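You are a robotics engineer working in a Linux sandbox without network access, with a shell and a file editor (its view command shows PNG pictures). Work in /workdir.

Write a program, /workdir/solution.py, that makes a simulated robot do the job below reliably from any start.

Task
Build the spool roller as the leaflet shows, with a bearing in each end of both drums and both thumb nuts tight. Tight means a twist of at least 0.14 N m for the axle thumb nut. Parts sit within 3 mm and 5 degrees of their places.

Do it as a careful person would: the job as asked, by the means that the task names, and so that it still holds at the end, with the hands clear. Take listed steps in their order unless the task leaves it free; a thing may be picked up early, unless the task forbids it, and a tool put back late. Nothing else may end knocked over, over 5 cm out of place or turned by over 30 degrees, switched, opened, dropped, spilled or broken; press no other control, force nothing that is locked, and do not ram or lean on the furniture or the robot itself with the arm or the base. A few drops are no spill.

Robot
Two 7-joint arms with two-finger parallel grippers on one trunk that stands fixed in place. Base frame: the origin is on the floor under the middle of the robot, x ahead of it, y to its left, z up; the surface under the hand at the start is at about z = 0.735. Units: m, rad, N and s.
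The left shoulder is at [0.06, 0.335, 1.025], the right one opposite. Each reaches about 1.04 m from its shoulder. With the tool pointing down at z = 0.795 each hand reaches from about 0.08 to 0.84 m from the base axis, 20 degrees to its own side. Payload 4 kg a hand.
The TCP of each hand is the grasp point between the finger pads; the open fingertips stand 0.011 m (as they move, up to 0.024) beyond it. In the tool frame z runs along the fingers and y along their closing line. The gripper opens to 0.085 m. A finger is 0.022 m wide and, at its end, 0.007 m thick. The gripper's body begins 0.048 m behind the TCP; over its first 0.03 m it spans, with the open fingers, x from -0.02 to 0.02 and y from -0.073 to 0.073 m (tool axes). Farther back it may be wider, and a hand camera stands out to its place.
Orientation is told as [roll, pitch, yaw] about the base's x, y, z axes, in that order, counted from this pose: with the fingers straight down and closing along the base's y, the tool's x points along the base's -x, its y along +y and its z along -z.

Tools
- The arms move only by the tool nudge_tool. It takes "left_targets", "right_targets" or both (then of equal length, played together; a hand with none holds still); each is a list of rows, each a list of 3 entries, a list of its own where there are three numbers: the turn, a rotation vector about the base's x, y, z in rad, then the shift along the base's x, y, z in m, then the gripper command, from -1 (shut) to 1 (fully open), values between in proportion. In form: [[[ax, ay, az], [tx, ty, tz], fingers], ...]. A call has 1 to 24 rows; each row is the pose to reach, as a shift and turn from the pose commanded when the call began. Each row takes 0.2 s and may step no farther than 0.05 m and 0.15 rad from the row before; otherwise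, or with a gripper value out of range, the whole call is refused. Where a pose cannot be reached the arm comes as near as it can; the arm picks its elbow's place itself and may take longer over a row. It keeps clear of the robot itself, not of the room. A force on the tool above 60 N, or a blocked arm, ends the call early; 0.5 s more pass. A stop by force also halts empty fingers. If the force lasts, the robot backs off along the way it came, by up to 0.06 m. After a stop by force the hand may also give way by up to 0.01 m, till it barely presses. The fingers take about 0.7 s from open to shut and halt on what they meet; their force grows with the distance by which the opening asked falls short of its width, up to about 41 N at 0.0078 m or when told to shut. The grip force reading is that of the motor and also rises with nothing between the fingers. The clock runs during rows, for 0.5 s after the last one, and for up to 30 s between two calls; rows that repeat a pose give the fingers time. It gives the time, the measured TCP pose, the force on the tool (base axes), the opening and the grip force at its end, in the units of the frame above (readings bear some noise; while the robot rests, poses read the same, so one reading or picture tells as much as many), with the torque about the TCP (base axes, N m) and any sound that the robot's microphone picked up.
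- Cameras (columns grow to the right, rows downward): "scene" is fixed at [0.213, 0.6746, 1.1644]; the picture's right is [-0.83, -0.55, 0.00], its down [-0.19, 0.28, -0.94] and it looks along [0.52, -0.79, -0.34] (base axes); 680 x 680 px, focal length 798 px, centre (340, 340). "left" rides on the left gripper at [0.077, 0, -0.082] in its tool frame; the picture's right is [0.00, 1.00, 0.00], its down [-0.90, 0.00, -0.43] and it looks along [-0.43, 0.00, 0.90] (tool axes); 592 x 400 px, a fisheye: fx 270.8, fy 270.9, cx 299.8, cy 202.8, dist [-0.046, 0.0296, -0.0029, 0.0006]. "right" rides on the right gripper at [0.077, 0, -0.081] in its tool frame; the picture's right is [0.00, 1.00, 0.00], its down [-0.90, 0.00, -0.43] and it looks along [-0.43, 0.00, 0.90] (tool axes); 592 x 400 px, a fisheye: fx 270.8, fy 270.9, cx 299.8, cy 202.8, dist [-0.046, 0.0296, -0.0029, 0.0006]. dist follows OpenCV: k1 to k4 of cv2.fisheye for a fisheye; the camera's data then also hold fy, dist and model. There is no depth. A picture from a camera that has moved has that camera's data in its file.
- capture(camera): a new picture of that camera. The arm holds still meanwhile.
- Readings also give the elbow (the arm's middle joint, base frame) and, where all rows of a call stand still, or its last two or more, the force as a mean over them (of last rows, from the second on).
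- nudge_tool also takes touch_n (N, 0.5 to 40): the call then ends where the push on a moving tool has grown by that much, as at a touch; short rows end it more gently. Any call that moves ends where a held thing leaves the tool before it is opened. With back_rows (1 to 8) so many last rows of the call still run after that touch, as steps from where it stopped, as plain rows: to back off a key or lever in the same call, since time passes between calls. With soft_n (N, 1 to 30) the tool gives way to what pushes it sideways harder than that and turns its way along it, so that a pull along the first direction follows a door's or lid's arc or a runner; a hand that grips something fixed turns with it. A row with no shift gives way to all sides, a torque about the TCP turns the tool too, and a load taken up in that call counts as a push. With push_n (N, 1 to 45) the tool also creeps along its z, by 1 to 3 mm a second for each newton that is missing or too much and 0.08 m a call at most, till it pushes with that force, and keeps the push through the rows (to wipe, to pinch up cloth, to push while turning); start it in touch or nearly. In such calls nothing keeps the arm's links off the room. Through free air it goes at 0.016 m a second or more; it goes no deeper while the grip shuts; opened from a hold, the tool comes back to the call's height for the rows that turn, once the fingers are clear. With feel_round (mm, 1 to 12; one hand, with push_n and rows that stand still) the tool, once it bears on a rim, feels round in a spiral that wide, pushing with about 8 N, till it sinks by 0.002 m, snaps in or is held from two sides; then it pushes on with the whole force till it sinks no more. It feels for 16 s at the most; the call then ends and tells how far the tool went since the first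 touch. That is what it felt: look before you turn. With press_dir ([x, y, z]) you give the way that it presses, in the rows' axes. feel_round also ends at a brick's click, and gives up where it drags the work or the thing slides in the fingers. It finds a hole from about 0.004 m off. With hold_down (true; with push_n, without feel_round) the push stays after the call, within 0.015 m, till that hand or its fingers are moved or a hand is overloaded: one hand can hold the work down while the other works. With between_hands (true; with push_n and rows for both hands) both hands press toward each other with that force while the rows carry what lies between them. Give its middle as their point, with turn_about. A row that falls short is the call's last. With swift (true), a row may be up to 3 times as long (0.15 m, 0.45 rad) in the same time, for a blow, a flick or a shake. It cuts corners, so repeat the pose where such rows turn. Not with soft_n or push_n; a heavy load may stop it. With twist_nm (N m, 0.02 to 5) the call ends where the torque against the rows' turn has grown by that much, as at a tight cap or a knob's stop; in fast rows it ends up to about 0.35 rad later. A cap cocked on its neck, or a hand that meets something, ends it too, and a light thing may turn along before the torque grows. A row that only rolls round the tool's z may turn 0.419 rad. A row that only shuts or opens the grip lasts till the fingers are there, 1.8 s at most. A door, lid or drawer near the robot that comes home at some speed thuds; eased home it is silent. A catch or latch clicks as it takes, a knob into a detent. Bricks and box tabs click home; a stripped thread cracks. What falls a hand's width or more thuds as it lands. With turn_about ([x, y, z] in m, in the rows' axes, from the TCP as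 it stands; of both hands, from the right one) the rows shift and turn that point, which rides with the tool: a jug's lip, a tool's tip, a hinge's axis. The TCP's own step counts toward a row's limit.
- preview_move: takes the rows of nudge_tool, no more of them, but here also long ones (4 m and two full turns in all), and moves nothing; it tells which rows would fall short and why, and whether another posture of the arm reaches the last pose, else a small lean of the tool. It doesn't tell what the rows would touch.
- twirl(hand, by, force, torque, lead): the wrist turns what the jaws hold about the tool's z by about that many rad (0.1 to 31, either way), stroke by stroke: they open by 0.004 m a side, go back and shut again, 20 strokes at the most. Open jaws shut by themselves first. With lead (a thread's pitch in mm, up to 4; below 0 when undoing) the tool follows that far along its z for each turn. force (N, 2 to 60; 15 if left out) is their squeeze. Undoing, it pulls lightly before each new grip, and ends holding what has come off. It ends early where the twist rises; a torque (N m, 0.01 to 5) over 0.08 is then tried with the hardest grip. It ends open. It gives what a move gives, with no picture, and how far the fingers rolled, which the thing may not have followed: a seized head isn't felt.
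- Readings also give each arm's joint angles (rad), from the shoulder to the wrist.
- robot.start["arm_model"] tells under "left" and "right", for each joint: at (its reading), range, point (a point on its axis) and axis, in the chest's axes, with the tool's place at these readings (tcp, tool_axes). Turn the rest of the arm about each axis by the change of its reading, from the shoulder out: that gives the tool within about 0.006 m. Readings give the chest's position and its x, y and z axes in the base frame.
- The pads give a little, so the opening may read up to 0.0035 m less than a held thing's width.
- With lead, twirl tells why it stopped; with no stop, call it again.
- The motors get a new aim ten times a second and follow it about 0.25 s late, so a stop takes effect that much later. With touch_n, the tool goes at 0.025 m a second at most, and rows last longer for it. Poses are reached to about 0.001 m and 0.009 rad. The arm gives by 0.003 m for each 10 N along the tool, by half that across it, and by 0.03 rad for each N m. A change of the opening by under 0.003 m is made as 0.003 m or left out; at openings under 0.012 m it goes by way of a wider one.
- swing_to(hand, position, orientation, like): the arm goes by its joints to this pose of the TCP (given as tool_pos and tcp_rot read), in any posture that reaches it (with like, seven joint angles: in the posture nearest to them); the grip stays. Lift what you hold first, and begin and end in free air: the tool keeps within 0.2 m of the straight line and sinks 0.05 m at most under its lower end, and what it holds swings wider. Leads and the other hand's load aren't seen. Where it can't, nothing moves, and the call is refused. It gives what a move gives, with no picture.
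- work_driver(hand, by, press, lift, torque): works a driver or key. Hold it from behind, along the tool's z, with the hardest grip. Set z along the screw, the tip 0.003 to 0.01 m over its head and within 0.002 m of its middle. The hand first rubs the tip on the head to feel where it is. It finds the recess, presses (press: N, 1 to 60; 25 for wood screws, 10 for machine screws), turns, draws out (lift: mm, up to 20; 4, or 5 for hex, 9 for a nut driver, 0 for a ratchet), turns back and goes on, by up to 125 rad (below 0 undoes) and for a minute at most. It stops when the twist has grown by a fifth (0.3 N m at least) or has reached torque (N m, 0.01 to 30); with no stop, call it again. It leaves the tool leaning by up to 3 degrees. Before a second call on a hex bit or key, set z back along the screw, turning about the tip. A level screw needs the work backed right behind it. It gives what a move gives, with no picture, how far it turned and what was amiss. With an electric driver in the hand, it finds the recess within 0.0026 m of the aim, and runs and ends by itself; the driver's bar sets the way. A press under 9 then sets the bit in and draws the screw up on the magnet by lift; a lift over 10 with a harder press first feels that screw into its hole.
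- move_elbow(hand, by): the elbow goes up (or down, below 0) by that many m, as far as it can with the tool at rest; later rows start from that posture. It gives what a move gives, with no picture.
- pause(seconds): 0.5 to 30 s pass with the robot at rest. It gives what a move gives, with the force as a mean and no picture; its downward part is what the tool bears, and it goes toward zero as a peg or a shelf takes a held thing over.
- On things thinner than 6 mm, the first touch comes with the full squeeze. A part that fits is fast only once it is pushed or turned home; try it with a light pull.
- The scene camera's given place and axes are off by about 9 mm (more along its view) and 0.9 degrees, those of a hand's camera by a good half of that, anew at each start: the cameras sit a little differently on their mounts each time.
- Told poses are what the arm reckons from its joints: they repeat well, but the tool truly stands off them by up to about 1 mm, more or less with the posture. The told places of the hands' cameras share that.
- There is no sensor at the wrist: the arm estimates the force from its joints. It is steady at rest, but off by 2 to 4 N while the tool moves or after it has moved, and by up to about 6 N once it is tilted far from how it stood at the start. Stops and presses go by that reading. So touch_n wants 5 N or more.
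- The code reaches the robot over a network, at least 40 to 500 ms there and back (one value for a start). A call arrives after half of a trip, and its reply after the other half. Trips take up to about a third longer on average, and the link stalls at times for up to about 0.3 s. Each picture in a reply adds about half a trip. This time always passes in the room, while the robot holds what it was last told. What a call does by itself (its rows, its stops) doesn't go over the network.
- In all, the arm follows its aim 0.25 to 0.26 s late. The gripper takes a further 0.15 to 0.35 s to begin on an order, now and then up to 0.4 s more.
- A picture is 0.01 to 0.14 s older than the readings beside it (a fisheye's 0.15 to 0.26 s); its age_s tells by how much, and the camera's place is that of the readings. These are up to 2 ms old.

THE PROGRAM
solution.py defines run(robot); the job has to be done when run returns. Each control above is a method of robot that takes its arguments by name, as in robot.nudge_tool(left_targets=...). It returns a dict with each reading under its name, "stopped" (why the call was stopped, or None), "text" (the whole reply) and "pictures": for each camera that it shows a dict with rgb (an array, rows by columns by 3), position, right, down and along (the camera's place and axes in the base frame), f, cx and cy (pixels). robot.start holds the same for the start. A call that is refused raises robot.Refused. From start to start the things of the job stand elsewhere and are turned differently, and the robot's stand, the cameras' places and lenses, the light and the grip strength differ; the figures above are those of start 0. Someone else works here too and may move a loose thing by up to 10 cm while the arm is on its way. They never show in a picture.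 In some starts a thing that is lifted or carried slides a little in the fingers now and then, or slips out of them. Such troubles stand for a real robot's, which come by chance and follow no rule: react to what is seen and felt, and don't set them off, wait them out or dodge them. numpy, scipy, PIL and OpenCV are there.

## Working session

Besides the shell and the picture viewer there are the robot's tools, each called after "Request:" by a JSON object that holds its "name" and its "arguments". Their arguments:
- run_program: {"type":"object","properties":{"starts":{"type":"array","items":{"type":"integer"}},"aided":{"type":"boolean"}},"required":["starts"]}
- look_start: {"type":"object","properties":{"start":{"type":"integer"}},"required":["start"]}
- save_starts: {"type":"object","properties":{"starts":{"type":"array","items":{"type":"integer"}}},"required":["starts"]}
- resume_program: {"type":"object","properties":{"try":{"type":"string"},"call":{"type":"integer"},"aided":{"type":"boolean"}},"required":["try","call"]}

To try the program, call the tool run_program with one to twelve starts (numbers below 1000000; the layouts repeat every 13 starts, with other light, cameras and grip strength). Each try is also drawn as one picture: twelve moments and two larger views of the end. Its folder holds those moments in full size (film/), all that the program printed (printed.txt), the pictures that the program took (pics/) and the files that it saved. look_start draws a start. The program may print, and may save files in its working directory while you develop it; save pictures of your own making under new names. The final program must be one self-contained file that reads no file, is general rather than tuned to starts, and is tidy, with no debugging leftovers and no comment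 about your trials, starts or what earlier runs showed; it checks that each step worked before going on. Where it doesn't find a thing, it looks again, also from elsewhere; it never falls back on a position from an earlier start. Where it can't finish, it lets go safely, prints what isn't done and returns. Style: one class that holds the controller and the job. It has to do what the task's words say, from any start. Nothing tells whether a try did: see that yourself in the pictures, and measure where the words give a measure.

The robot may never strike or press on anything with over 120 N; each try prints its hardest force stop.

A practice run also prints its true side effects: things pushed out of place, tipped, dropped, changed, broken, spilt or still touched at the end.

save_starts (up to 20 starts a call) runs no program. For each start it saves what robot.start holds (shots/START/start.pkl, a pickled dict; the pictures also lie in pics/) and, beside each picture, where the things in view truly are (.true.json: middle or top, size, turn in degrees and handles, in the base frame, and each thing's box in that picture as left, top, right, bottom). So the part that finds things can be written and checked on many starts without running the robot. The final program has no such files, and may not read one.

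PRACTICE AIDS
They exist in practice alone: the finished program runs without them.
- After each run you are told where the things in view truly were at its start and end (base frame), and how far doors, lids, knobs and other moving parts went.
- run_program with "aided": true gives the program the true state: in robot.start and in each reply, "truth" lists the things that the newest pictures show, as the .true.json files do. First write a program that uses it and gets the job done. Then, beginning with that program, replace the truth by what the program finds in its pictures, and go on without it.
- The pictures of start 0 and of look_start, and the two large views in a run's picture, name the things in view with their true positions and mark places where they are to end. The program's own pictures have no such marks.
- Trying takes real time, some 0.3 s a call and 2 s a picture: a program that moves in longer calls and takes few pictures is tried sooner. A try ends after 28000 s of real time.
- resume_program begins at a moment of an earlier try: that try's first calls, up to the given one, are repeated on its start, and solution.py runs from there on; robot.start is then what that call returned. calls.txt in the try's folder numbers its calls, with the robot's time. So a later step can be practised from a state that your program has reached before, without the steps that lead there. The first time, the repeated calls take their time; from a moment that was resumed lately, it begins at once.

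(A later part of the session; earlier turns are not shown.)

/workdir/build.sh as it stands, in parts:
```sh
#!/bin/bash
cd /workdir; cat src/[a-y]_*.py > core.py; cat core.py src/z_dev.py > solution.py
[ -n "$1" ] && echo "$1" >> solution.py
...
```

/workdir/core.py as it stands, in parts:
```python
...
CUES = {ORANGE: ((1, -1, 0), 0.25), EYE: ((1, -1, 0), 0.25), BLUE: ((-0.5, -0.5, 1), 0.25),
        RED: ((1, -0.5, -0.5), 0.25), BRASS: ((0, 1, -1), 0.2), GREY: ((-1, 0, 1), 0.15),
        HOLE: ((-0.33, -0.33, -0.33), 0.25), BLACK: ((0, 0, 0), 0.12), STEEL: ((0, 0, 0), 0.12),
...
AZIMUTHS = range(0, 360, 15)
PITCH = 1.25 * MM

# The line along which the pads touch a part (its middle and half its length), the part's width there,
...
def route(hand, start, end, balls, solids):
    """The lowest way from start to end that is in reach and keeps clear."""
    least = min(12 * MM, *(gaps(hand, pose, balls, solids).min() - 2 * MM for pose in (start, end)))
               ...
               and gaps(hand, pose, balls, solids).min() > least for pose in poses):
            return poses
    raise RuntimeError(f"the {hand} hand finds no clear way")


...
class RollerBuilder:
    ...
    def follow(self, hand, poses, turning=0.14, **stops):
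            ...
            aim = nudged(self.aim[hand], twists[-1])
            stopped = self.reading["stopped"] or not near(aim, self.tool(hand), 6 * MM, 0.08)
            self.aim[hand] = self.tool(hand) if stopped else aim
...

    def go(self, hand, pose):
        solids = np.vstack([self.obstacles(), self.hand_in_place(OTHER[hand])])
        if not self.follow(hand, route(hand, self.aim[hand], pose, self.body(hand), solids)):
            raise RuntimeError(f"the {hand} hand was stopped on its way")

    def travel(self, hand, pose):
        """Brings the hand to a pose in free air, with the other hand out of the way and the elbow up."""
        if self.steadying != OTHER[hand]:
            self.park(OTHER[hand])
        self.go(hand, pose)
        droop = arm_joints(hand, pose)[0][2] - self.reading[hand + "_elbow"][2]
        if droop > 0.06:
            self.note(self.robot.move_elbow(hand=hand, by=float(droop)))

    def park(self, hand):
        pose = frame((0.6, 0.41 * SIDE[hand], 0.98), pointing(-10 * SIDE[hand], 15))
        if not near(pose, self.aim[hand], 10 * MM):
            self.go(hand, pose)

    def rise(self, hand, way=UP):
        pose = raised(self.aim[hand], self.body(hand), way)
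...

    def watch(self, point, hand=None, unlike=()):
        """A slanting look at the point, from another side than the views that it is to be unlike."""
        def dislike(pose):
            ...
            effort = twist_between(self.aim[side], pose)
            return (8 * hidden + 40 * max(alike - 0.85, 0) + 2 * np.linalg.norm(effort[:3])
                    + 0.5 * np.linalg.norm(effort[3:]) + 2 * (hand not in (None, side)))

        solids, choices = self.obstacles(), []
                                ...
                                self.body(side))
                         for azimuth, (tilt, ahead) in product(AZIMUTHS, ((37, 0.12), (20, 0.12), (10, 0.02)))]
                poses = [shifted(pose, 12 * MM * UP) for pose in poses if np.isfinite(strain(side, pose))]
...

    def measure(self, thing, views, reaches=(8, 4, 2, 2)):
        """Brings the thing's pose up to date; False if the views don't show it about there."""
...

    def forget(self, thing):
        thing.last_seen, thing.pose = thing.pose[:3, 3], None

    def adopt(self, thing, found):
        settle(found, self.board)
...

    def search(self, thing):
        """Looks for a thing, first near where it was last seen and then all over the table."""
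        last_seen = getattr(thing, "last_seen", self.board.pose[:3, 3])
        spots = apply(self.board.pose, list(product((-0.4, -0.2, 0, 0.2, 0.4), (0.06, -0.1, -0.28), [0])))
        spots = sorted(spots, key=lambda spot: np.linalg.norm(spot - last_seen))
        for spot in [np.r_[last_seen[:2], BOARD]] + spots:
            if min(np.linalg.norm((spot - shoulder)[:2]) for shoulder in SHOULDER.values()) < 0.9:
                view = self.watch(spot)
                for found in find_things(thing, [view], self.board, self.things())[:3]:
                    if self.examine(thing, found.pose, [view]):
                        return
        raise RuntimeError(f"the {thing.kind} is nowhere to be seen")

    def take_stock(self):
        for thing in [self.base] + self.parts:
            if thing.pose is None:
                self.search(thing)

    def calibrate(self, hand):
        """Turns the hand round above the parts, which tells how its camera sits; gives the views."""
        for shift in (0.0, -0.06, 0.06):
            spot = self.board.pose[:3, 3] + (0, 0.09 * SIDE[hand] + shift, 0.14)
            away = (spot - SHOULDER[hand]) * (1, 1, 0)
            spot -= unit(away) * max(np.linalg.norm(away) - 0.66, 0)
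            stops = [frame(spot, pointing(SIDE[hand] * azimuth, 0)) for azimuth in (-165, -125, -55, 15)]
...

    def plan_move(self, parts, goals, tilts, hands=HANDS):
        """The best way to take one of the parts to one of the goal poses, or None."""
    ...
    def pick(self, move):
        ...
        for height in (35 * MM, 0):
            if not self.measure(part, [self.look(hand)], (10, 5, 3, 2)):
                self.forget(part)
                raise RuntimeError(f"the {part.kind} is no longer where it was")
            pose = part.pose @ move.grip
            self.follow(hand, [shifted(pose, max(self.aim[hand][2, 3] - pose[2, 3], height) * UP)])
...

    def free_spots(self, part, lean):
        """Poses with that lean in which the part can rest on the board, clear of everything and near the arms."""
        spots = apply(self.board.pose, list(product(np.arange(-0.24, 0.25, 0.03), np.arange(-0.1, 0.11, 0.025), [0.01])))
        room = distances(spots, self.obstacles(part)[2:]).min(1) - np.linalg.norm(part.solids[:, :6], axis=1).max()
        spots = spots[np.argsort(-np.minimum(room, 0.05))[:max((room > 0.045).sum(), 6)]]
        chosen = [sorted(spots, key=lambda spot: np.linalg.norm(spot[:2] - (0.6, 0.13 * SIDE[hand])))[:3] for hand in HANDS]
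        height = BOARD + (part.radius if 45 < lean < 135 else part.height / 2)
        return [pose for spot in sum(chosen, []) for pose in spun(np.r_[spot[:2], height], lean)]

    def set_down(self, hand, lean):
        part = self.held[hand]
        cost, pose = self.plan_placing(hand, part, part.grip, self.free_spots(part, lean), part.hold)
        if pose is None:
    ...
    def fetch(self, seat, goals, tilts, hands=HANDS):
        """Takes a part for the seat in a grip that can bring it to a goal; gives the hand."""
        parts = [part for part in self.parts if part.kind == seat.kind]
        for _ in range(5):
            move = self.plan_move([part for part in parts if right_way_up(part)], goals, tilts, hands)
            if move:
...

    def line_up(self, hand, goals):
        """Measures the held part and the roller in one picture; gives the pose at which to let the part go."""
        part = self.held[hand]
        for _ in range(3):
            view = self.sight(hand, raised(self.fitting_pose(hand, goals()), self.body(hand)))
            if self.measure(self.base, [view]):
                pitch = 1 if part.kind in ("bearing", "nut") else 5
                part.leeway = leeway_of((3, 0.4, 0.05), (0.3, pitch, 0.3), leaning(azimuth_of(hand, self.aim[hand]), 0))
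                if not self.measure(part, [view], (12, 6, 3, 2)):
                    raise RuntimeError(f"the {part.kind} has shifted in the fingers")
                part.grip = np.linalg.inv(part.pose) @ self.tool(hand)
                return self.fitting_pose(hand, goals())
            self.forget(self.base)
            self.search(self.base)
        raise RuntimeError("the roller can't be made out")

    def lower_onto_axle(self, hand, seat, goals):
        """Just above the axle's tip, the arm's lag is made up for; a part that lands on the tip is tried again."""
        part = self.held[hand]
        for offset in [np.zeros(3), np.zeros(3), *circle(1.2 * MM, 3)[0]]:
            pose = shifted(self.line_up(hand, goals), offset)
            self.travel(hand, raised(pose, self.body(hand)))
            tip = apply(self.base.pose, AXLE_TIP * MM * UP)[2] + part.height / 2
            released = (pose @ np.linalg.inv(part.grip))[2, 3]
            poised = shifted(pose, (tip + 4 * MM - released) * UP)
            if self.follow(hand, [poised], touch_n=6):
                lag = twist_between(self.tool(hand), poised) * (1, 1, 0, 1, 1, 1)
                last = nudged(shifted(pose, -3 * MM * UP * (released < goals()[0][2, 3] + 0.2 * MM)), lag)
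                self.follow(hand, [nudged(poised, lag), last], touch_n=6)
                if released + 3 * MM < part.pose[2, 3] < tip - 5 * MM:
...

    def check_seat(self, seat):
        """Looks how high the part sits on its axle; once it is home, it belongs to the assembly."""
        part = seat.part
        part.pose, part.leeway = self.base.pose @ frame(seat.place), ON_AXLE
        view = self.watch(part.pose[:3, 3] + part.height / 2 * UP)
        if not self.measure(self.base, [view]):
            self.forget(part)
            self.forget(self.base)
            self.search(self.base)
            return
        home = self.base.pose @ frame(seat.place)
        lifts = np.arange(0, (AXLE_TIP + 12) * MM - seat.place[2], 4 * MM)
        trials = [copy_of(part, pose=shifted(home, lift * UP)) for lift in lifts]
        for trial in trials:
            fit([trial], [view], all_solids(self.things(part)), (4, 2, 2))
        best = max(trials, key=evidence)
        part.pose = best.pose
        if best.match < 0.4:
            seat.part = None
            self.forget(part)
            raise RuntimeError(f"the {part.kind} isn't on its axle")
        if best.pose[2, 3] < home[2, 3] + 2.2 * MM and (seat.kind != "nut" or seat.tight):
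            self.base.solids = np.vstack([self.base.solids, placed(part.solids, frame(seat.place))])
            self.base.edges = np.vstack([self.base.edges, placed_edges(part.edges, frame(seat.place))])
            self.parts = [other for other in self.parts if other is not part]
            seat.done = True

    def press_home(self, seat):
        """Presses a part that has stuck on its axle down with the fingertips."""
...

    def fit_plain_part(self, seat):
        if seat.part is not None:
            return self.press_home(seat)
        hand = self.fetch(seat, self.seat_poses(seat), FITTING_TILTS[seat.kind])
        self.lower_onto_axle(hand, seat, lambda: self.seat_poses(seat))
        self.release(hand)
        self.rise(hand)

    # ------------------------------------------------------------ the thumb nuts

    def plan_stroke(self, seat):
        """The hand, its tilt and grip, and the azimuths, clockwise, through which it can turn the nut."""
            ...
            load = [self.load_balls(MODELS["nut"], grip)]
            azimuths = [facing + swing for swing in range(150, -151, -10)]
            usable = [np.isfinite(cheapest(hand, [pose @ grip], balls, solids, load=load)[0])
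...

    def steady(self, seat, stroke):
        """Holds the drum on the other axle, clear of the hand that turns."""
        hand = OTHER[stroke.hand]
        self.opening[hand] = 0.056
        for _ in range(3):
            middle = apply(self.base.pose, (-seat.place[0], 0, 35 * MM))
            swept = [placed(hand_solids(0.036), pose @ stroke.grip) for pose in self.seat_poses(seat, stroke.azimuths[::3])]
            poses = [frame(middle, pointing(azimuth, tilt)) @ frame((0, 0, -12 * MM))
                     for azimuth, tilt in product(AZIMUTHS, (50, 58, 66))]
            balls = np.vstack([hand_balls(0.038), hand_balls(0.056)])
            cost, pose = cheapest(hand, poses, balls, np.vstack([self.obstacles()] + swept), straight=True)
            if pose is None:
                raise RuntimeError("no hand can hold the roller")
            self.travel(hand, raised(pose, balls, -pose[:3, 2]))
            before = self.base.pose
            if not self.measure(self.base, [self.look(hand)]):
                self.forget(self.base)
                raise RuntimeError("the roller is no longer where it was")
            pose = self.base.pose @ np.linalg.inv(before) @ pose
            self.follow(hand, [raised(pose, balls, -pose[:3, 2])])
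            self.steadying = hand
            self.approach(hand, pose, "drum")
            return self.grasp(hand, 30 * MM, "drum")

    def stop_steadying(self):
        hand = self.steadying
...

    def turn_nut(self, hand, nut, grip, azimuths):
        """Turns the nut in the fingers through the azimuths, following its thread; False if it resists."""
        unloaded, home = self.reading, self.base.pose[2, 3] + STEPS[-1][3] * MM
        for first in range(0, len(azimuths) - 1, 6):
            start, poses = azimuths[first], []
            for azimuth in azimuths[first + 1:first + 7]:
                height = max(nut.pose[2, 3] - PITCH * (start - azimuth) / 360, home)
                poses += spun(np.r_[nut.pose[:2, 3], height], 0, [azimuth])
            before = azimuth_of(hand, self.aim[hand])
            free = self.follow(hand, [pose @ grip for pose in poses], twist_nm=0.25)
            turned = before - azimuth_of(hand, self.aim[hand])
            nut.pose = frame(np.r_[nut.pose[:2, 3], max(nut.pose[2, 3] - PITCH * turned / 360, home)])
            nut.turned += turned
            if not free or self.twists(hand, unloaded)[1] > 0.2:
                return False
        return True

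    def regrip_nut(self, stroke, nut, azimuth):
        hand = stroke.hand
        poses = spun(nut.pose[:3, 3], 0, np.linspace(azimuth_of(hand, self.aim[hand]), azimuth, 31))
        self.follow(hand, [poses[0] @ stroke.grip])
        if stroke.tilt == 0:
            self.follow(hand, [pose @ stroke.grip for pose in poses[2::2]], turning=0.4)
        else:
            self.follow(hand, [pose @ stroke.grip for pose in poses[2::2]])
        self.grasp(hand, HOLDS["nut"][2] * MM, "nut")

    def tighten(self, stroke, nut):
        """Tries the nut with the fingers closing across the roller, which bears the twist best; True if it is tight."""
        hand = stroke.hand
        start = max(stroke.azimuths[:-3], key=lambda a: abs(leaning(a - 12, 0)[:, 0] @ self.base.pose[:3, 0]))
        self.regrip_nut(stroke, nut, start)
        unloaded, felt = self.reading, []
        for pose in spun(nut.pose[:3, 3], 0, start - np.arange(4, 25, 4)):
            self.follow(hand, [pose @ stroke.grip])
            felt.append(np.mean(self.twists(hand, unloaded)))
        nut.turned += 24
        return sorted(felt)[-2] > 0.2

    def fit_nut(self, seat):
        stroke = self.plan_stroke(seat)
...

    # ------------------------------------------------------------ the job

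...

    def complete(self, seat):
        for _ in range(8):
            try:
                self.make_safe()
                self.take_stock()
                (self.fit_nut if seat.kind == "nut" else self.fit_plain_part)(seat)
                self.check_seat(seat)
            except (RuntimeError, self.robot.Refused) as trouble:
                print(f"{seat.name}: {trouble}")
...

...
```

View /workdir/v/a.png

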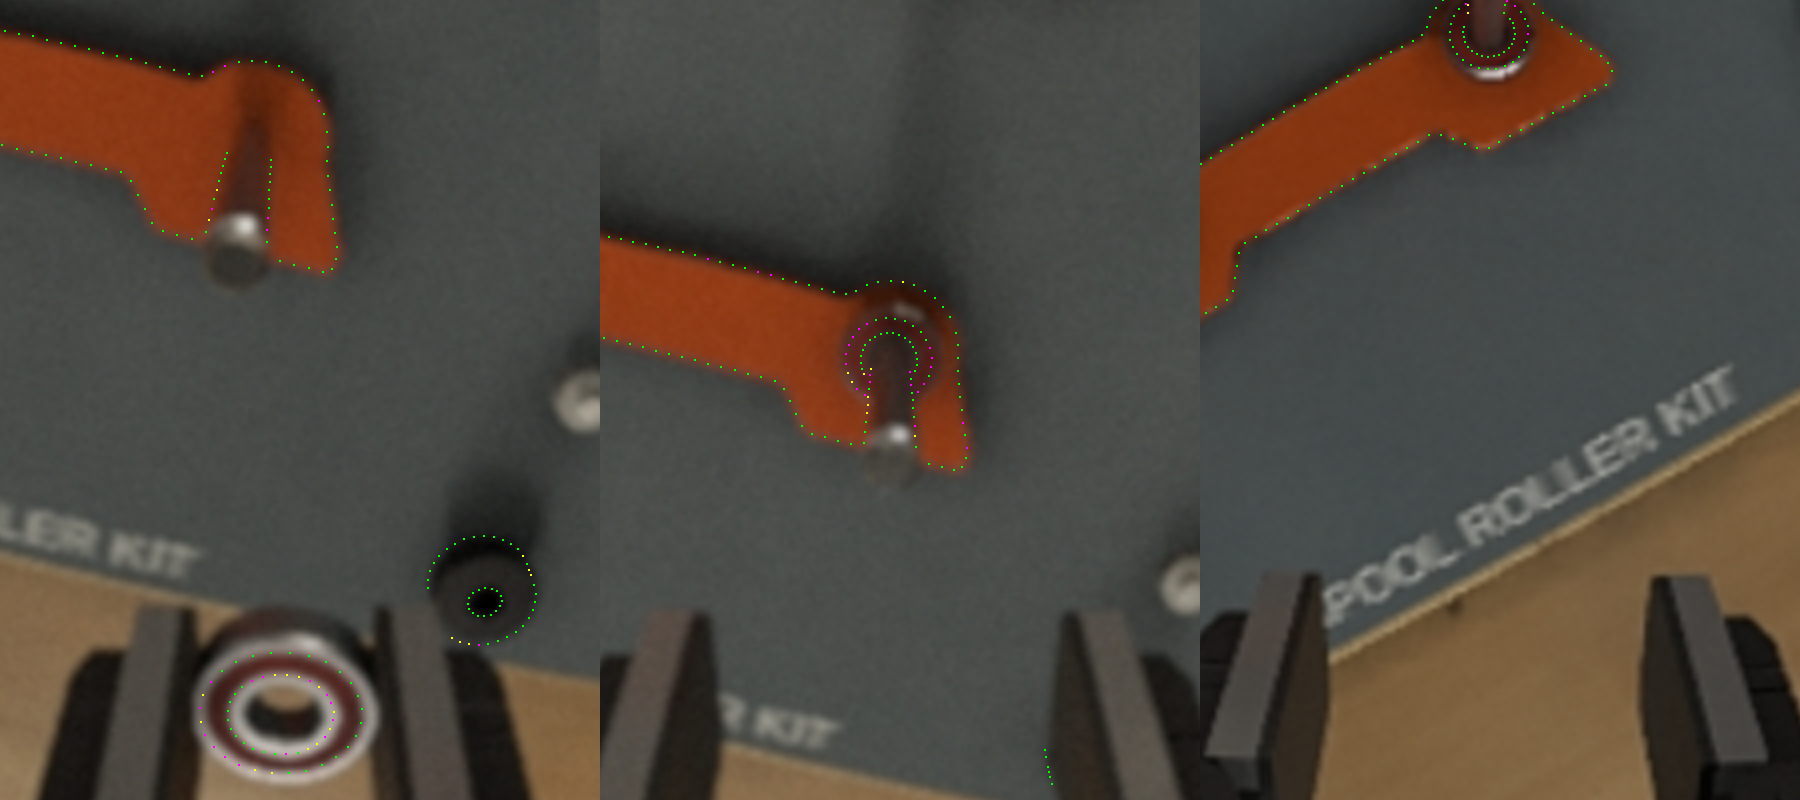

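```bash
cd /workdir && ./lg.sh 015_start23 "thumb nut 2" 400 | grep -v "look #\| go \| pick \| rise " | cut -c1-150 | head -75
```

```text
== thumb nut 2
 stroke right 0 177 -123
 adopt nut match 0.94 at [0.7355 0.1252 0.753 ] lean 0.0 yaw 5.3 TRUE err [-0.5 0.2 0. ] tilt 0 yaw 102.0
 plan 0.0s None
 plan 0.2s nut left cost 0.07 [0.7322 0.1252 0.774 ] az 0 tilt 10 point [0. 0. 19.]
 measure nut match 0.90 at [0.7364 0.125 0.753 ] lean 0.0 yaw 0.0 moved [0.8 -0.2 0. ] [-0. -0. 0.] TRUE err [0.4 0. 0. ] tilt 0 yaw 102.0
 790.6 approach l [0.7336 0.125 0.8084] az -0 tilt 10 err [0.5 -0. -0.6] 0.005 w 40.0 f 0 F [1.2, -0.3, 0.6] Tz -0.18 
 measure nut match 0.83 at [0.7363 0.125 0.753 ] lean 0.0 yaw 0.0 moved [-0.1 0. 0. ] [-0. -0. 0.] TRUE err [0.3 0. 0. ] tilt 0 yaw 102.0
 794.4 approach l [0.7327 0.1252 0.774 ] az -0 tilt 10 err [-0.3 0.2 0. ] 0.004 w 40.0 f 0 F [0.8, -1.7, -0.7] Tz 0.00 
 795.6 set_finge l [0.7326 0.1251 0.7737] az -0 tilt 10 err [-0.4 0.1 -0.3] 0.004 w 24.5 f 30 F [0.7, -1.8, -0.9] Tz -0.01 
 806.9 set_down l [0.7263 0.1995 0.7735] az 0 tilt 10 err [-0.9 -0.2 1.8] 0.002 w 24.5 f 30 F [-0.6, -0.5, 1.2] Tz -0.13 
 808.1 set_finge l [0.7261 0.1998 0.7725] az -0 tilt 10 err [-1.1 0.1 0.8] 0.001 w 36.3 f 0 F [2.0, -0.5, -0.4] Tz -0.09 
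 adopt nut match 0.95 at [0.7303 0.1994 0.753 ] lean 0.0 yaw 3.1 TRUE err [0.3 0.4 0. ] tilt 0 yaw 102.0
 plan 0.0s None
 plan 0.3s nut left cost 0.03 [0.7272 0.2002 0.774 ] az -15 tilt 10 point [0. 0. 19.]
 measure nut match 0.91 at [0.7302 0.1995 0.753 ] lean 0.0 yaw -15.0 moved [-0.1 0.1 0. ] [0. -0. 0.] TRUE err [0.2 0.5 0. ] tilt 0 yaw 102.0
 826.5 approach l [0.7273 0.2004 0.8085] az -15 tilt 10 err [0.2 0. -0.5] 0.001 w 40.3 f 0 F [0.6, -2.3, -0.8] Tz -0.07 
 measure nut match 0.82 at [0.7299 0.1994 0.753 ] lean 0.0 yaw -15.0 moved [-0.3 -0.1 0. ] [0. 0. 0.] TRUE err [-0.1 0.4 0. ] tilt 0 yaw 102.0
 830.4 approach l [0.7264 0.2007 0.7737] az -15 tilt 10 err [-0.3 0.4 -0.3] 0.001 w 40.3 f 0 F [1.0, -1.3, -0.3] Tz -0.18 
 831.7 set_finge l [0.7265 0.2007 0.7739] az -15 tilt 10 err [-0.2 0.4 -0.1] 0.009 w 24.8 f 30 F [0.3, -2.2, -1.6] Tz -0.22 
 840.0 set_down l [0.7277 0.1713 0.8436] az -15 tilt 10 err [0.2 0.4 71.7] 0.007 w 0.0 f 23 F [0.9, -1.2, -0.5] Tz -0.17 stopped in row 2 (left hand):
PRINT thumb nut 2: the nut slipped out of the left hand
 841.4 set_finge l [0.7276 0.171 0.8436] az -15 tilt 10 err [-0.1 -0.3 0. ] 0.002 w 31.9 f 0 F [0.3, -1.2, -0.6] Tz -0.15 
 adopt nut match 0.94 at [0.7316 0.1698 0.753 ] lean 0.0 yaw 0.0 TRUE err [0.6 0.8 0. ] tilt 0 yaw 69.0
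 stroke right 0 177 -123
 adopt nut match 0.93 at [0.7316 0.1699 0.753 ] lean 0.0 yaw -1.9 TRUE err [0.6 0.9 0. ] tilt 0 yaw 69.0
 plan 0.0s None
 plan 0.4s nut left cost 0.03 [0.7284 0.1708 0.774 ] az -15 tilt 10 point [0. 0. 19.]
 measure nut match 0.90 at [0.7315 0.1696 0.753 ] lean 0.0 yaw -15.0 moved [-0.1 -0.3 0. ] [-0. -0. 0.] TRUE err [0.5 0.6 0. ] tilt 0 yaw 69.0
 868.4 approach l [0.7287 0.1707 0.8084] az -15 tilt 10 err [0.4 0.2 -0.6] 0.006 w 40.0 f 0 F [0.5, -2.3, -0.7] Tz -0.05 
 measure nut match 0.84 at [0.7313 0.1698 0.753 ] lean 0.0 yaw -15.0 moved [-0.2 0.2 0. ] [-0. 0. 0.] TRUE err [0.3 0.8 0. ] tilt 0 yaw 69.0
 872.3 approach l [0.7284 0.1711 0.7735] az -15 tilt 10 err [0.3 0.4 -0.5] 0.005 w 40.0 f 0 F [-0.7, -2.2, -0.8] Tz 0.01 
 873.6 set_finge l [0.7282 0.1702 0.7739] az -15 tilt 10 err [0.1 -0.5 -0.1] 0.004 w 24.8 f 30 F [1.0, -1.3, -0.6] Tz 0.04 
 884.8 set_down l [0.7278 0.1699 0.774 ] az -15 tilt 10 err [-0.1 -0.1 2.1] 0.003 w 24.8 f 30 F [1.0, -1.8, 1.8] Tz 0.00 
 885.9 set_finge l [0.728 0.1698 0.7716] az -15 tilt 10 err [0.1 -0.2 -0.3] 0.003 w 36.9 f 0 F [0.6, -2.7, 1.1] Tz -0.06 
 adopt nut match 0.95 at [0.7312 0.1687 0.753 ] lean 0.0 yaw -1.1 TRUE err [0.2 0.7 0. ] tilt 0 yaw 69.0
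 plan 0.0s None
 plan 0.3s nut left cost 0.03 [0.728 0.1695 0.774 ] az -15 tilt 10 point [0. 0. 19.]
 measure nut match 0.89 at [0.7308 0.1688 0.753 ] lean 0.0 yaw -15.0 moved [-0.4 0.1 0. ] [0. -0. 0.] TRUE err [-0.2 0.8 0. ] tilt 0 yaw 69.0
 904.8 approach l [0.7274 0.1694 0.809 ] az -15 tilt 10 err [-0.2 -0.2 0. ] 0.002 w 39.7 f 0 F [0.7, -1.4, -1.1] Tz -0.17 
 measure nut match 0.80 at [0.7306 0.1685 0.753 ] lean 0.0 yaw -15.0 moved [-0.3 -0.2 0. ] [-0. -0. 0.] TRUE err [-0.4 0.5 0. ] tilt 0 yaw 69.0
 908.7 approach l [0.7278 0.1696 0.7735] az -15 tilt 10 err [0.4 0.2 -0.5] 0.002 w 39.7 f 0 F [-0.1, -1.1, -0.7] Tz -0.03 
 909.9 set_finge l [0.7277 0.1696 0.7734] az -15 tilt 10 err [0.3 0.2 -0.6] 0.002 w 24.5 f 30 F [0.0, -1.4, -0.7] Tz -0.05 
 921.2 set_down l [0.7286 0.1711 0.7734] az -15 tilt 10 err [0.5 0.4 2. ] 0.000 w 24.5 f 30 F [-1.1, -1.7, -0.1] Tz -0.09 TOUCH
 922.4 set_finge l [0.7286 0.1711 0.7733] az -15 tilt 10 err [0. 0. -0.1] 0.000 w 36.3 f 0 F [-1.0, -1.6, -0.5] Tz -0.10 
 adopt nut match 0.94 at [0.7319 0.1704 0.753 ] lean 0.0 yaw 1.8 TRUE err [0.9 0.4 0. ] tilt 0 yaw 68.0
 plan 0.0s None
 plan 0.2s nut left cost 0.03 [0.7288 0.1713 0.774 ] az -15 tilt 10 point [0. 0. 19.]
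 measure nut match 0.87 at [0.7317 0.1703 0.753 ] lean 0.0 yaw -15.0 moved [-0.2 -0.2 0. ] [-0. -0. 0.] TRUE err [0.7 0.3 0. ] tilt 0 yaw 68.0
 941.1 approach l [0.7275 0.1708 0.8092] az -15 tilt 10 err [-1. -0.3 0.2] 0.005 w 40.3 f 0 F [0.8, -1.5, -0.4] Tz -0.03 
 measure nut match 0.82 at [0.7316 0.1702 0.753 ] lean 0.0 yaw -15.0 moved [-0.1 -0.1 0. ] [-0. -0. 0.] TRUE err [0.6 0.2 0. ] tilt 0 yaw 68.0
 945.1 approach l [0.7291 0.1712 0.7733] az -15 tilt 10 err [0.7 0.2 -0.7] 0.007 w 40.3 f 0 F [0.9, -1.0, 0.1] Tz -0.05 
 946.2 set_finge l [0.729 0.1715 0.773 ] az -15 tilt 10 err [0.6 0.5 -1. ] 0.007 w 24.8 f 30 F [0.5, -0.8, 0.0] Tz -0.09 
 957.8 set_down l [0.7287 0.1414 0.7727] az -15 tilt 10 err [0.3 0.4 1.7] 0.000 w 24.8 f 30 F [0.2, -0.3, -0.7] Tz 0.07 TOUCH
 958.9 set_finge l [0.7287 0.1414 0.7726] az -15 tilt 10 err [0. 0. -0.1] 0.000 w 36.3 f 0 F [0.3, -0.4, -1.3] Tz 0.08 
 adopt nut match 0.94 at [0.7322 0.1405 0.753 ] lean 0.0 yaw 2.5 TRUE err [0.2 0.5 0. ] tilt 0 yaw 68.0
 plan 0.0s None
 plan 0.3s nut left cost 0.03 [0.729 0.1414 0.774 ] az -15 tilt 10 point [0. 0. 19.]
 measure nut match 0.90 at [0.7319 0.1406 0.753 ] lean 0.0 yaw -15.0 moved [-0.2 0.1 0. ] [0. -0. -0.] TRUE err [-0.1 0.6 0. ] tilt 0 yaw 68.0
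 977.1 approach l [0.7284 0.1412 0.8087] az -15 tilt 10 err [-0.4 -0.2 -0.3] 0.005 w 40.3 f 0 F [1.1, -1.3, -1.4] Tz -0.11 
 measure nut match 0.79 at [0.7317 0.1404 0.753 ] lean 0.0 yaw -15.0 moved [-0.3 -0.2 0. ] [0. 0. 0.] TRUE err [-0.3 0.4 0. ] tilt 0 yaw 68.0
 981.0 approach l [0.7288 0.1411 0.7741] az -15 tilt 10 err [0.3 -0.1 0.1] 0.009 w 40.3 f 0 F [0.7, -1.0, -0.4] Tz -0.09 
 982.2 set_finge l [0.7285 0.1415 0.7749] az -15 tilt 10 err [0. 0.3 0.9] 0.009 w 24.5 f 30 F [0.9, -0.9, 0.3] Tz 0.06 
 993.8 set_down l [0.7284 0.1411 0.7747] az -15 tilt 10 err [0.6 0.3 1.8] 0.009 w 24.5 f 30 F [0.7, -0.2, -0.6] Tz -0.02 TOUCH
 994.9 set_finge l [0.7283 0.1411 0.7746] az -15 tilt 10 err [-0.1 0. -0.1] 0.000 w 36.3 f 0 F [0.6, -0.2, -1.0] Tz -0.02 
 adopt nut match 0.94 at [0.7318 0.1397 0.753 ] lean 0.0 yaw 1.9 TRUE err [0.8 0.7 0. ] tilt 0 yaw 68.0
 plan 0.0s None
 plan 0.3s nut left cost 0.03 [0.7286 0.1406 0.774 ] az -15 tilt 10 point [0. 0. 19.]
 measure nut match 0.90 at [0.7317 0.1397 0.753 ] lean 0.0 yaw -15.0 moved [-0.1 -0.1 0. ] [-0. -0. 0.] TRUE err [0.7 0.7 0. ] tilt 0 yaw 68.0
 1013.0 approach l [0.7289 0.1403 0.8081] az -15 tilt 10 err [0.4 -0.2 -0.9] 0.004 w 40.3 f 0 F [0.3, -0.1, -1.3] Tz -0.04 
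 measure nut match 0.79 at [0.7316 0.1397 0.753 ] lean 0.0 yaw -15.0 moved [-0. 0. 0.] [0. -0. 0.] TRUE err [0.6 0.7 0. ] tilt 0 yaw 68.0
 1016.9 approach l [0.728 0.1407 0.7738] az -15 tilt 10 err [-0.5 0.2 -0.2] 0.005 w 40.3 f 0 F [-0.2, -1.7, 0.0] Tz 0.01 
 1018.0 set_finge l [0.728 0.1408 0.7737] az -15 tilt 10 err [-0.5 0.3 -0.3] 0.005 w 24.5 f 30 F [0.6, -1.8, 0.2] Tz -0.02 
 1029.3 set_down l [0.7265 0.1708 0.7735] az -15 tilt 10 err [-0.8 0. 1.8] 0.000 w 24.5 f 30 F [0.4, -0.5, 0.7] Tz 0.07 
 1030.5 set_finge l [0.7272 0.1708 0.7719] az -15 tilt 10 err [-0.1 0. 0.2] 0.000 w 36.3 f 0 F [0.3, -0.5, -1.9] Tz 0.05 
```

```bash
cd /workdir && python - <<'EOF'
p='src/e_builder.py'; s=open(p).read()
def rep(a,b,n=1):
    global s
    assert s.count(a)==n,(s.count(a),a)
    s=s.replace(a,b)
def block(start,end,new):
    global s
    s=s[:s.index(start)]+new+s[s.index(end):]
rep("not near(aim, self.tool(hand), 6 * MM, 0.08)","not near(aim, self.tool(hand), 15 * MM, 0.08)")
block('    def go(self','    def travel(self','''    def go(self, hand, pose):
        """Goes the direct way if that is clear and in reach, and else by way of a pose in which the arm is at ease."""
        solids, balls = np.vstack([self.obstacles(), self.hand_in_place(OTHER[hand])]), self.body(hand)
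        for stops in ([], [AT_EASE[hand]], [PARKED[hand]]):
            legs = [route(hand, a, b, balls, solids) for a, b in zip([self.aim[hand]] + stops, stops + [pose])]
            if None not in legs:
                if not self.follow(hand, sum(legs, [])):
                    raise RuntimeError(f"the {hand} hand was stopped on its way")
                return
        raise RuntimeError(f"the {hand} hand finds no clear way")

''')
block('    def park(self','    def rise(self','''    def park(self, hand):
        if not near(PARKED[hand], self.aim[hand], 10 * MM):
            self.go(hand, PARKED[hand])

''')
rep('''            return (8 * hidden + 40 * max(alike - 0.85, 0) + 2 * np.linalg.norm(effort[:3])
                    + 0.5 * np.linalg.norm(effort[3:]) + 2 * (hand not in (None, side)))
''','''            return (10 * hidden + 40 * max(alike - 0.85, 0) + 20 * max(-sight[2] - 0.8, 0)
                    + 2 * np.linalg.norm(effort[:3]) + 0.5 * np.linalg.norm(effort[3:]))
''')
rep("def watch(self, point, hand=None, unlike=()):","def watch(self, point, unlike=()):")
rep("((37, 0.12), (20, 0.12), (10, 0.02))","((37, 0.18), (37, 0.12), (10, 0.02))")
block('    def measure(self','    def forget(self','''    def refit(self, thing, view, reaches, **changes):
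        trial = copy_of(thing, **changes)
        fit([trial], [view], all_solids(self.things(thing)), reaches)
        return trial

    def measure(self, thing, view):
        """Brings the thing's pose up to date; if the view doesn't show it about there, it counts as lost."""
        trial = self.refit(thing, view, (10, 5, 3, 2))
        if trial.match < 0.45:
            self.forget(thing)
            raise RuntimeError(f"the {thing.kind} is no longer where it was")
        thing.pose = trial.pose

    def measure_held(self, hand, view):
        """Finds how the part sits in the fingers: shifted a little across them, or slid down."""
        part, axes = self.held[hand], leaning(azimuth_of(hand, self.aim[hand]), 0)
        turns = (0.3, 1 if part.kind in ("bearing", "nut") else 5, 0.3)
        across, down = (self.refit(part, view, (12, 6, 3, 2), leeway=leeway_of(shift, turns, axes))
                        for shift in ((3, 0.4, 0.05), (0.05, 0.4, 4)))
        best = down if down.pose[2, 3] < part.pose[2, 3] - 1.8 * MM and down.match > 0.95 * across.match else across
        if best.match < 0.35:
            raise RuntimeError(f"the {part.kind} has turned in the fingers")
        part.pose, part.grip = best.pose, np.linalg.inv(best.pose) @ self.tool(hand)

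''')
block('    def search(self','    def calibrate(self','''    def search(self, thing):
        """Looks for a thing, first near where it was last seen and then all over the table."""
        last_seen = np.r_[getattr(thing, "last_seen", self.board.pose[:3, 3])[:2], BOARD]
        spots = list(apply(self.board.pose, list(product((-0.4, -0.2, 0, 0.2, 0.4), (0.06, -0.1, -0.28), [0]))))
        for spot in sorted([last_seen] + spots, key=lambda spot: np.linalg.norm(spot - last_seen)):
            if min(np.linalg.norm((spot - shoulder)[:2]) for shoulder in SHOULDER.values()) < 0.9:
                view = self.watch(spot)
                for found in find_things(thing, [view], self.board, self.things())[:3]:
                    if self.examine(thing, found.pose, [view]):
                        return

    def take_stock(self, seat, afresh):
        """Makes sure of where the roller and a part for the seat are; afresh, of where everything is."""
        for thing in self.things(seat.part) if afresh else ():
            if not self.examine(thing, thing.pose):
                self.forget(thing)
        for thing in [self.base] + self.parts:
            if thing.pose is None and (afresh or thing.kind in (seat.kind, self.base.kind)):
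                self.search(thing)
        for kind in (self.base.kind, seat.kind):
            if not any(thing.kind == kind for thing in self.things()):
                raise RuntimeError(f"no {kind} is to be seen")

''')
rep('''            if not self.measure(part, [self.look(hand)], (10, 5, 3, 2)):
                self.forget(part)
                raise RuntimeError(f"the {part.kind} is no longer where it was")
''','''            self.measure(part, self.look(hand))
''')
block('    def free_spots(self','    def set_down(self','''    def free_spots(self, part, lean):
        """Poses with that lean in which the part can rest, clear of everything and in reach of both hands."""
        spots = np.array(list(product(np.arange(0.48, 0.75, 0.02), np.arange(-0.24, 0.25, 0.02), [BOARD])))
        size = np.linalg.norm(part.solids[:, :6], axis=1).max()
        floors = floor_under(self.board, spots[:, None] + circle(size + 15 * MM, 8)[0])
        room = distances(spots, self.obstacles(part)[2:]).min(1) - size
        costs = np.hypot(spots[:, 0], np.abs(spots[:, 1]) + SHOULDER["left"][1]) + 5 * np.maximum(0.06 - room, 0)
        costs[np.ptp(floors, axis=1) > 0] = np.inf
        spots[:, 2] = floors[:, 0] + (part.radius if 45 < lean < 135 else part.height / 2)
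        return [pose for spot in spots[np.argsort(costs)[:18:3]] for pose in spun(spot, lean)]

''')
rep('''        parts = [part for part in self.parts if part.kind == seat.kind]
        for _ in range(5):
''','''        parts = [part for part in self.things() if part.kind == seat.kind]
        for _ in range(4):
''')
block('    def line_up(self','    def check_seat(self','''    def line_up(self, hand, goals):
        """Measures the held part and the roller in one picture; gives the pose at which to let the part go."""
        view = self.sight(hand, raised(self.fitting_pose(hand, goals()), self.body(hand)))
        self.measure(self.base, view)
        self.measure_held(hand, view)
        return self.fitting_pose(hand, goals())

    def lower_onto_axle(self, hand, seat, goals):
        """Just above the axle's tip, the arm's lag is made up for; a part that lands on the tip is tried again."""
        part = self.held[hand]
        for offset in [np.zeros(3), np.zeros(3), *circle(1.2 * MM, 3)[0]]:
            pose = shifted(self.line_up(hand, goals), offset)
            self.travel(hand, raised(pose, self.body(hand)))
            tip = apply(self.base.pose, AXLE_TIP * MM * UP)[2] + part.height / 2
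            released = (pose @ np.linalg.inv(part.grip))[2, 3]
            poised = shifted(pose, (tip + 4 * MM - released) * UP)
            if self.follow(hand, [poised], touch_n=6):
                lag = twist_between(self.tool(hand), poised) * (1, 1, 0, 1, 1, 1)
                last = shifted(pose, -3 * MM * UP * (released < goals()[0][2, 3] + 0.2 * MM))
                self.follow(hand, [nudged(poised, lag), nudged(last, lag)], touch_n=6)
            if part.pose[2, 3] < released + max(1.5 * MM, 0.4 * (tip - released)):
                seat.part = part
                return
            if part.pose[2, 3] > tip + 1 * MM:
                part.grip = np.linalg.inv(shifted(part.pose, (tip - part.pose[2, 3]) * UP)) @ self.tool(hand)
            self.rise(hand)
        raise RuntimeError(f"the {part.kind} doesn't go onto its axle")

''')
block('    def check_seat(self','    def press_home(self','''    def check_seat(self, seat):
        """Looks how high the part sits on its axle; once it is home, it belongs to the assembly."""
        part, views = seat.part, []
        part.pose = self.base.pose @ frame(seat.place)
        lifts = np.arange(0, (AXLE_TIP + 12) * MM - seat.place[2], 4 * MM)
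        for _ in range(2):
            views.append(self.watch(part.pose[:3, 3] + part.height / 2 * UP, views))
            self.measure(self.base, views[-1])
            home = self.base.pose @ frame(seat.place)
            best = max((self.refit(part, views[-1], (4, 2, 2), pose=shifted(home, lift * UP), leeway=ON_AXLE)
                        for lift in lifts), key=evidence)
            if best.match > 0.4:
                part.pose = best.pose
                if best.pose[2, 3] < home[2, 3] + 2.2 * MM:
                    return True
        if best.match <= 0.4:
            seat.part = None
            self.forget(part)
            raise RuntimeError(f"the {part.kind} isn't on its axle")
        return False

    def join(self, seat):
        self.base.solids = np.vstack([self.base.solids, placed(seat.part.solids, frame(seat.place))])
        self.base.edges = np.vstack([self.base.edges, placed_edges(seat.part.edges, frame(seat.place))])
        self.parts = [part for part in self.parts if part is not seat.part]
        seat.done = True

''')
s=s.replace('''        """Looks how high the part sits on its axle; once it is home, it belongs to the assembly."""''','''        """Looks how high the part sits on its axle; True if it is home."""''')
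block('    def fit_plain_part(self','    # ------------------------------------------------------------ the thumb nuts','''    def fit_plain_part(self, seat):
        if seat.part is None:
            hand = self.fetch(seat, self.seat_poses(seat), FITTING_TILTS[seat.kind])
            self.lower_onto_axle(hand, seat, lambda: self.seat_poses(seat))
            self.release(hand)
            self.rise(hand)
        if not self.check_seat(seat):
            self.press_home(seat)
            raise RuntimeError(f"the {seat.kind} had stuck on its axle")

''')
block('    def steady(self','    def stop_steadying(self','''    def steady(self, seat, stroke):
        """Holds the drum on the other axle, clear of the hand that turns."""
        hand = OTHER[stroke.hand]
        self.opening[hand] = 0.056
        middle = apply(self.base.pose, (-seat.place[0], 0, 35 * MM))
        swept = [placed(hand_solids(0.036), pose @ stroke.grip) for pose in self.seat_poses(seat, stroke.azimuths[::3])]
        poses = [frame(middle, pointing(azimuth, tilt)) @ frame((0, 0, -12 * MM))
                 for azimuth, tilt in product(AZIMUTHS, (50, 58, 66))]
        balls = np.vstack([hand_balls(0.038), hand_balls(0.056)])
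        cost, pose = cheapest(hand, poses, balls, np.vstack([self.obstacles()] + swept), straight=True)
        if pose is None:
            raise RuntimeError("no hand can hold the roller")
        self.travel(hand, raised(pose, balls, -pose[:3, 2]))
        grip = np.linalg.inv(self.base.pose) @ pose
        self.measure(self.base, self.look(hand))
        pose = self.base.pose @ grip
        self.follow(hand, [raised(pose, balls, -pose[:3, 2])])
        self.steadying = hand
        self.approach(hand, pose, "drum")
        self.grasp(hand, 30 * MM, "drum")

''')
block('    def turn_nut(self','    # ------------------------------------------------------------ the job','''    def turn_nut(self, hand, nut, grip, azimuths):
        """Turns the nut in the fingers through the azimuths, following its thread; False if it resists."""
        unloaded, home = self.reading, self.base.pose[2, 3] + STEPS[-1][3] * MM
        for first in range(1, len(azimuths), 4):
            poses = []
            for azimuth in azimuths[first:first + 4]:
                nut.pose[2, 3] = max(nut.pose[2, 3] - PITCH * STROKE_STEP / 360, home)
                poses += spun(nut.pose[:3, 3], 0, [azimuth])
            if not self.follow(hand, [pose @ grip for pose in poses], twist_nm=0.6) or self.twists(hand, unloaded)[1] > 0.1:
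                return False
        return True

    def regrip_nut(self, stroke, nut, azimuth):
        hand = stroke.hand
        start = azimuth_of(hand, self.aim[hand])
        azimuths = np.linspace(start, azimuth, 2 + int(abs(azimuth - start) / (7.5 if stroke.tilt else 22)))
        poses = [pose @ stroke.grip for pose in spun(nut.pose[:3, 3], 0, azimuths)]
        self.follow(hand, poses[:1])
        if not self.follow(hand, poses[1:], turning=0.14 if stroke.tilt else 0.4):
            raise RuntimeError(f"the {hand} hand can't turn back round the nut")
        self.grasp(hand, HOLDS["nut"][2] * MM, "nut")

    def tighten(self, stroke, nut):
        """Tries the nut with the fingers closing across the roller, which bears the twist best; True if it is tight."""
        hand = stroke.hand
        start = max(stroke.azimuths[:-4], key=lambda a: abs(leaning(a - 18, 0)[:, 0] @ self.base.pose[:3, 0]))
        self.regrip_nut(stroke, nut, start)
        unloaded, felt = self.reading, []
        for pose in spun(nut.pose[:3, 3], 0, start - np.arange(3, 37, 3)):
            self.follow(hand, [pose @ stroke.grip])
            felt.append(np.mean(self.twists(hand, unloaded)))
        return sorted(felt)[-3] > TIGHT

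    def start_nut(self, seat, stroke):
        """Sets a nut on the axle's tip and gives it its first turn."""
        def on_tip():
            return self.seat_poses(seat, stroke.azimuths[:1], (AXLE_TIP + 7) * MM - seat.place[2])

        for part in self.things(self.base):
            if not self.examine(part, part.pose):
                self.forget(part)
                raise RuntimeError("a nut is no longer where it was")
        hand = self.fetch(seat, on_tip(), {stroke.tilt: 0}, [stroke.hand])
        self.steady(seat, stroke)
        self.lower_onto_axle(hand, seat, on_tip)
        self.held[hand], seat.part.pose = None, on_tip()[0]
        self.turn_nut(hand, seat.part, seat.part.grip, stroke.azimuths)

    def return_to_nut(self, seat, stroke):
        self.steady(seat, stroke)
        self.opening[stroke.hand] = 0.036
        pose = spun(seat.part.pose[:3, 3], 0, stroke.azimuths[:1])[0] @ stroke.grip
        self.travel(stroke.hand, raised(pose, self.body(stroke.hand)))
        self.approach(stroke.hand, pose, "nut")

    def fit_nut(self, seat):
        stroke = self.plan_stroke(seat)
        if seat.part is None:
            self.start_nut(seat, stroke)
        elif not (self.check_seat(seat) and seat.tight):
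            self.return_to_nut(seat, stroke)
        else:
            return
        hand, nut, free, seat.tight = stroke.hand, seat.part, True, False
        for _ in range(4 + 250 // len(stroke.azimuths)):
            self.set_fingers(hand, 0.036)
            if seat.tight:
                break
            self.measure(self.base, self.look(hand))
            nut.pose[:2, 3] = apply(self.base.pose, seat.place)[:2]
            if free:
                self.regrip_nut(stroke, nut, stroke.azimuths[0])
                free = self.turn_nut(hand, nut, stroke.grip, stroke.azimuths)
            else:
                seat.tight, free = self.tighten(stroke, nut), True
        self.make_safe()
        if not (self.check_seat(seat) and seat.tight):
            raise RuntimeError("the nut isn't tight yet")

''')
rep("range(150, -151, -10)","range(150, -151, -STROKE_STEP)")
block('    def complete(self','    def build(self','''    def complete(self, seat):
        for attempt in range(10):
            try:
                self.make_safe()
                self.take_stock(seat, afresh=attempt % 3 == 2)
                (self.fit_nut if seat.kind == "nut" else self.fit_plain_part)(seat)
                self.join(seat)
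                return print(f"{seat.name}: in place")
            except (RuntimeError, self.robot.Refused) as trouble:
                print(f"{seat.name}: {trouble}")
        raise RuntimeError(f"gave up on the {seat.name}")

''')
open(p,'w').write(s)

p='src/d_planning.py'; s=open(p).read()
rep('''PITCH = 1.25 * MM
''','''PARKED = {hand: frame((0.6, 0.41 * SIDE[hand], 0.98), pointing(-10 * SIDE[hand], 15)) for hand in HANDS}
AT_EASE = {hand: frame((0.58, 0.18 * SIDE[hand], 0.92), pointing(-20 * SIDE[hand], 0)) for hand in HANDS}
PITCH, STROKE_STEP, TIGHT = 1.25 * MM, 10, 0.16
''')
rep('''            return poses
    raise RuntimeError(f"the {hand} hand finds no clear way")
''','''            return poses
    return None
''')
rep('''"""The lowest way from start to end that is in reach and keeps clear."""''','''"""The lowest way from start to end that is in reach and keeps clear, or None."""''')
open(p,'w').write(s)
p='src/b_vision.py'; s=open(p).read()
rep("RED: ((1, -0.5, -0.5), 0.25)","RED: ((1, -0.5, -0.5), 0.18)")
open(p,'w').write(s)

p='src/z_dev.py'; s=open(p).read()
block('    def measure(self','    def adopt(self','''    def refit(self, thing, view, reaches, **changes):
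        t = RollerBuilder.refit(self, thing, view, reaches, **changes); self.trials.append(t); return t
    trials = []
    def measure(self, thing, view):
        before = thing.pose; _SHOTS[-1]["things"] = [copy_of(t) for t in self.things()]
        try: RollerBuilder.measure(self, thing, view); _SHOTS[-1]["things"] = [copy_of(t) for t in self.things()]
        finally: self.show("measure" if thing.pose is not None else "MISSED", self.trials[-1], before)
    def measure_held(self, hand, view):
        part = self.held[hand]; before = part.pose
        try: RollerBuilder.measure_held(self, hand, view); _SHOTS[-1]["things"] = [copy_of(t) for t in self.things()]
        finally:
            for t in self.trials[-2:]: self.show("held" if t.pose is part.pose else " (no)", t, before)
''')
block('    def check_seat(self','    def plan_move(self','''    def check_seat(self, seat):
        ok = None
        try: ok = RollerBuilder.check_seat(self, seat); return ok
        finally:
            n = len(np.arange(0, (AXLE_TIP + 12) * MM - seat.place[2], 4 * MM))
            if self.base.pose is not None: self.show("seat %s" % ok, max(self.trials[-n:], key=evidence), self.base.pose @ frame(seat.place))
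            _SHOTS[-1]["things"] = [copy_of(t) for t in self.things()]
''')
open(p,'w').write(s)
EOF
./build.sh; python t20.py; python -m pyflakes core.py 2>/dev/null | head
```

```text
0.2912285327911377 left 3.900991527321616 [0.7885 0.0332 0.7737] az -90 tilt 45 [-0.0016 -0.0018  0.0201]
```

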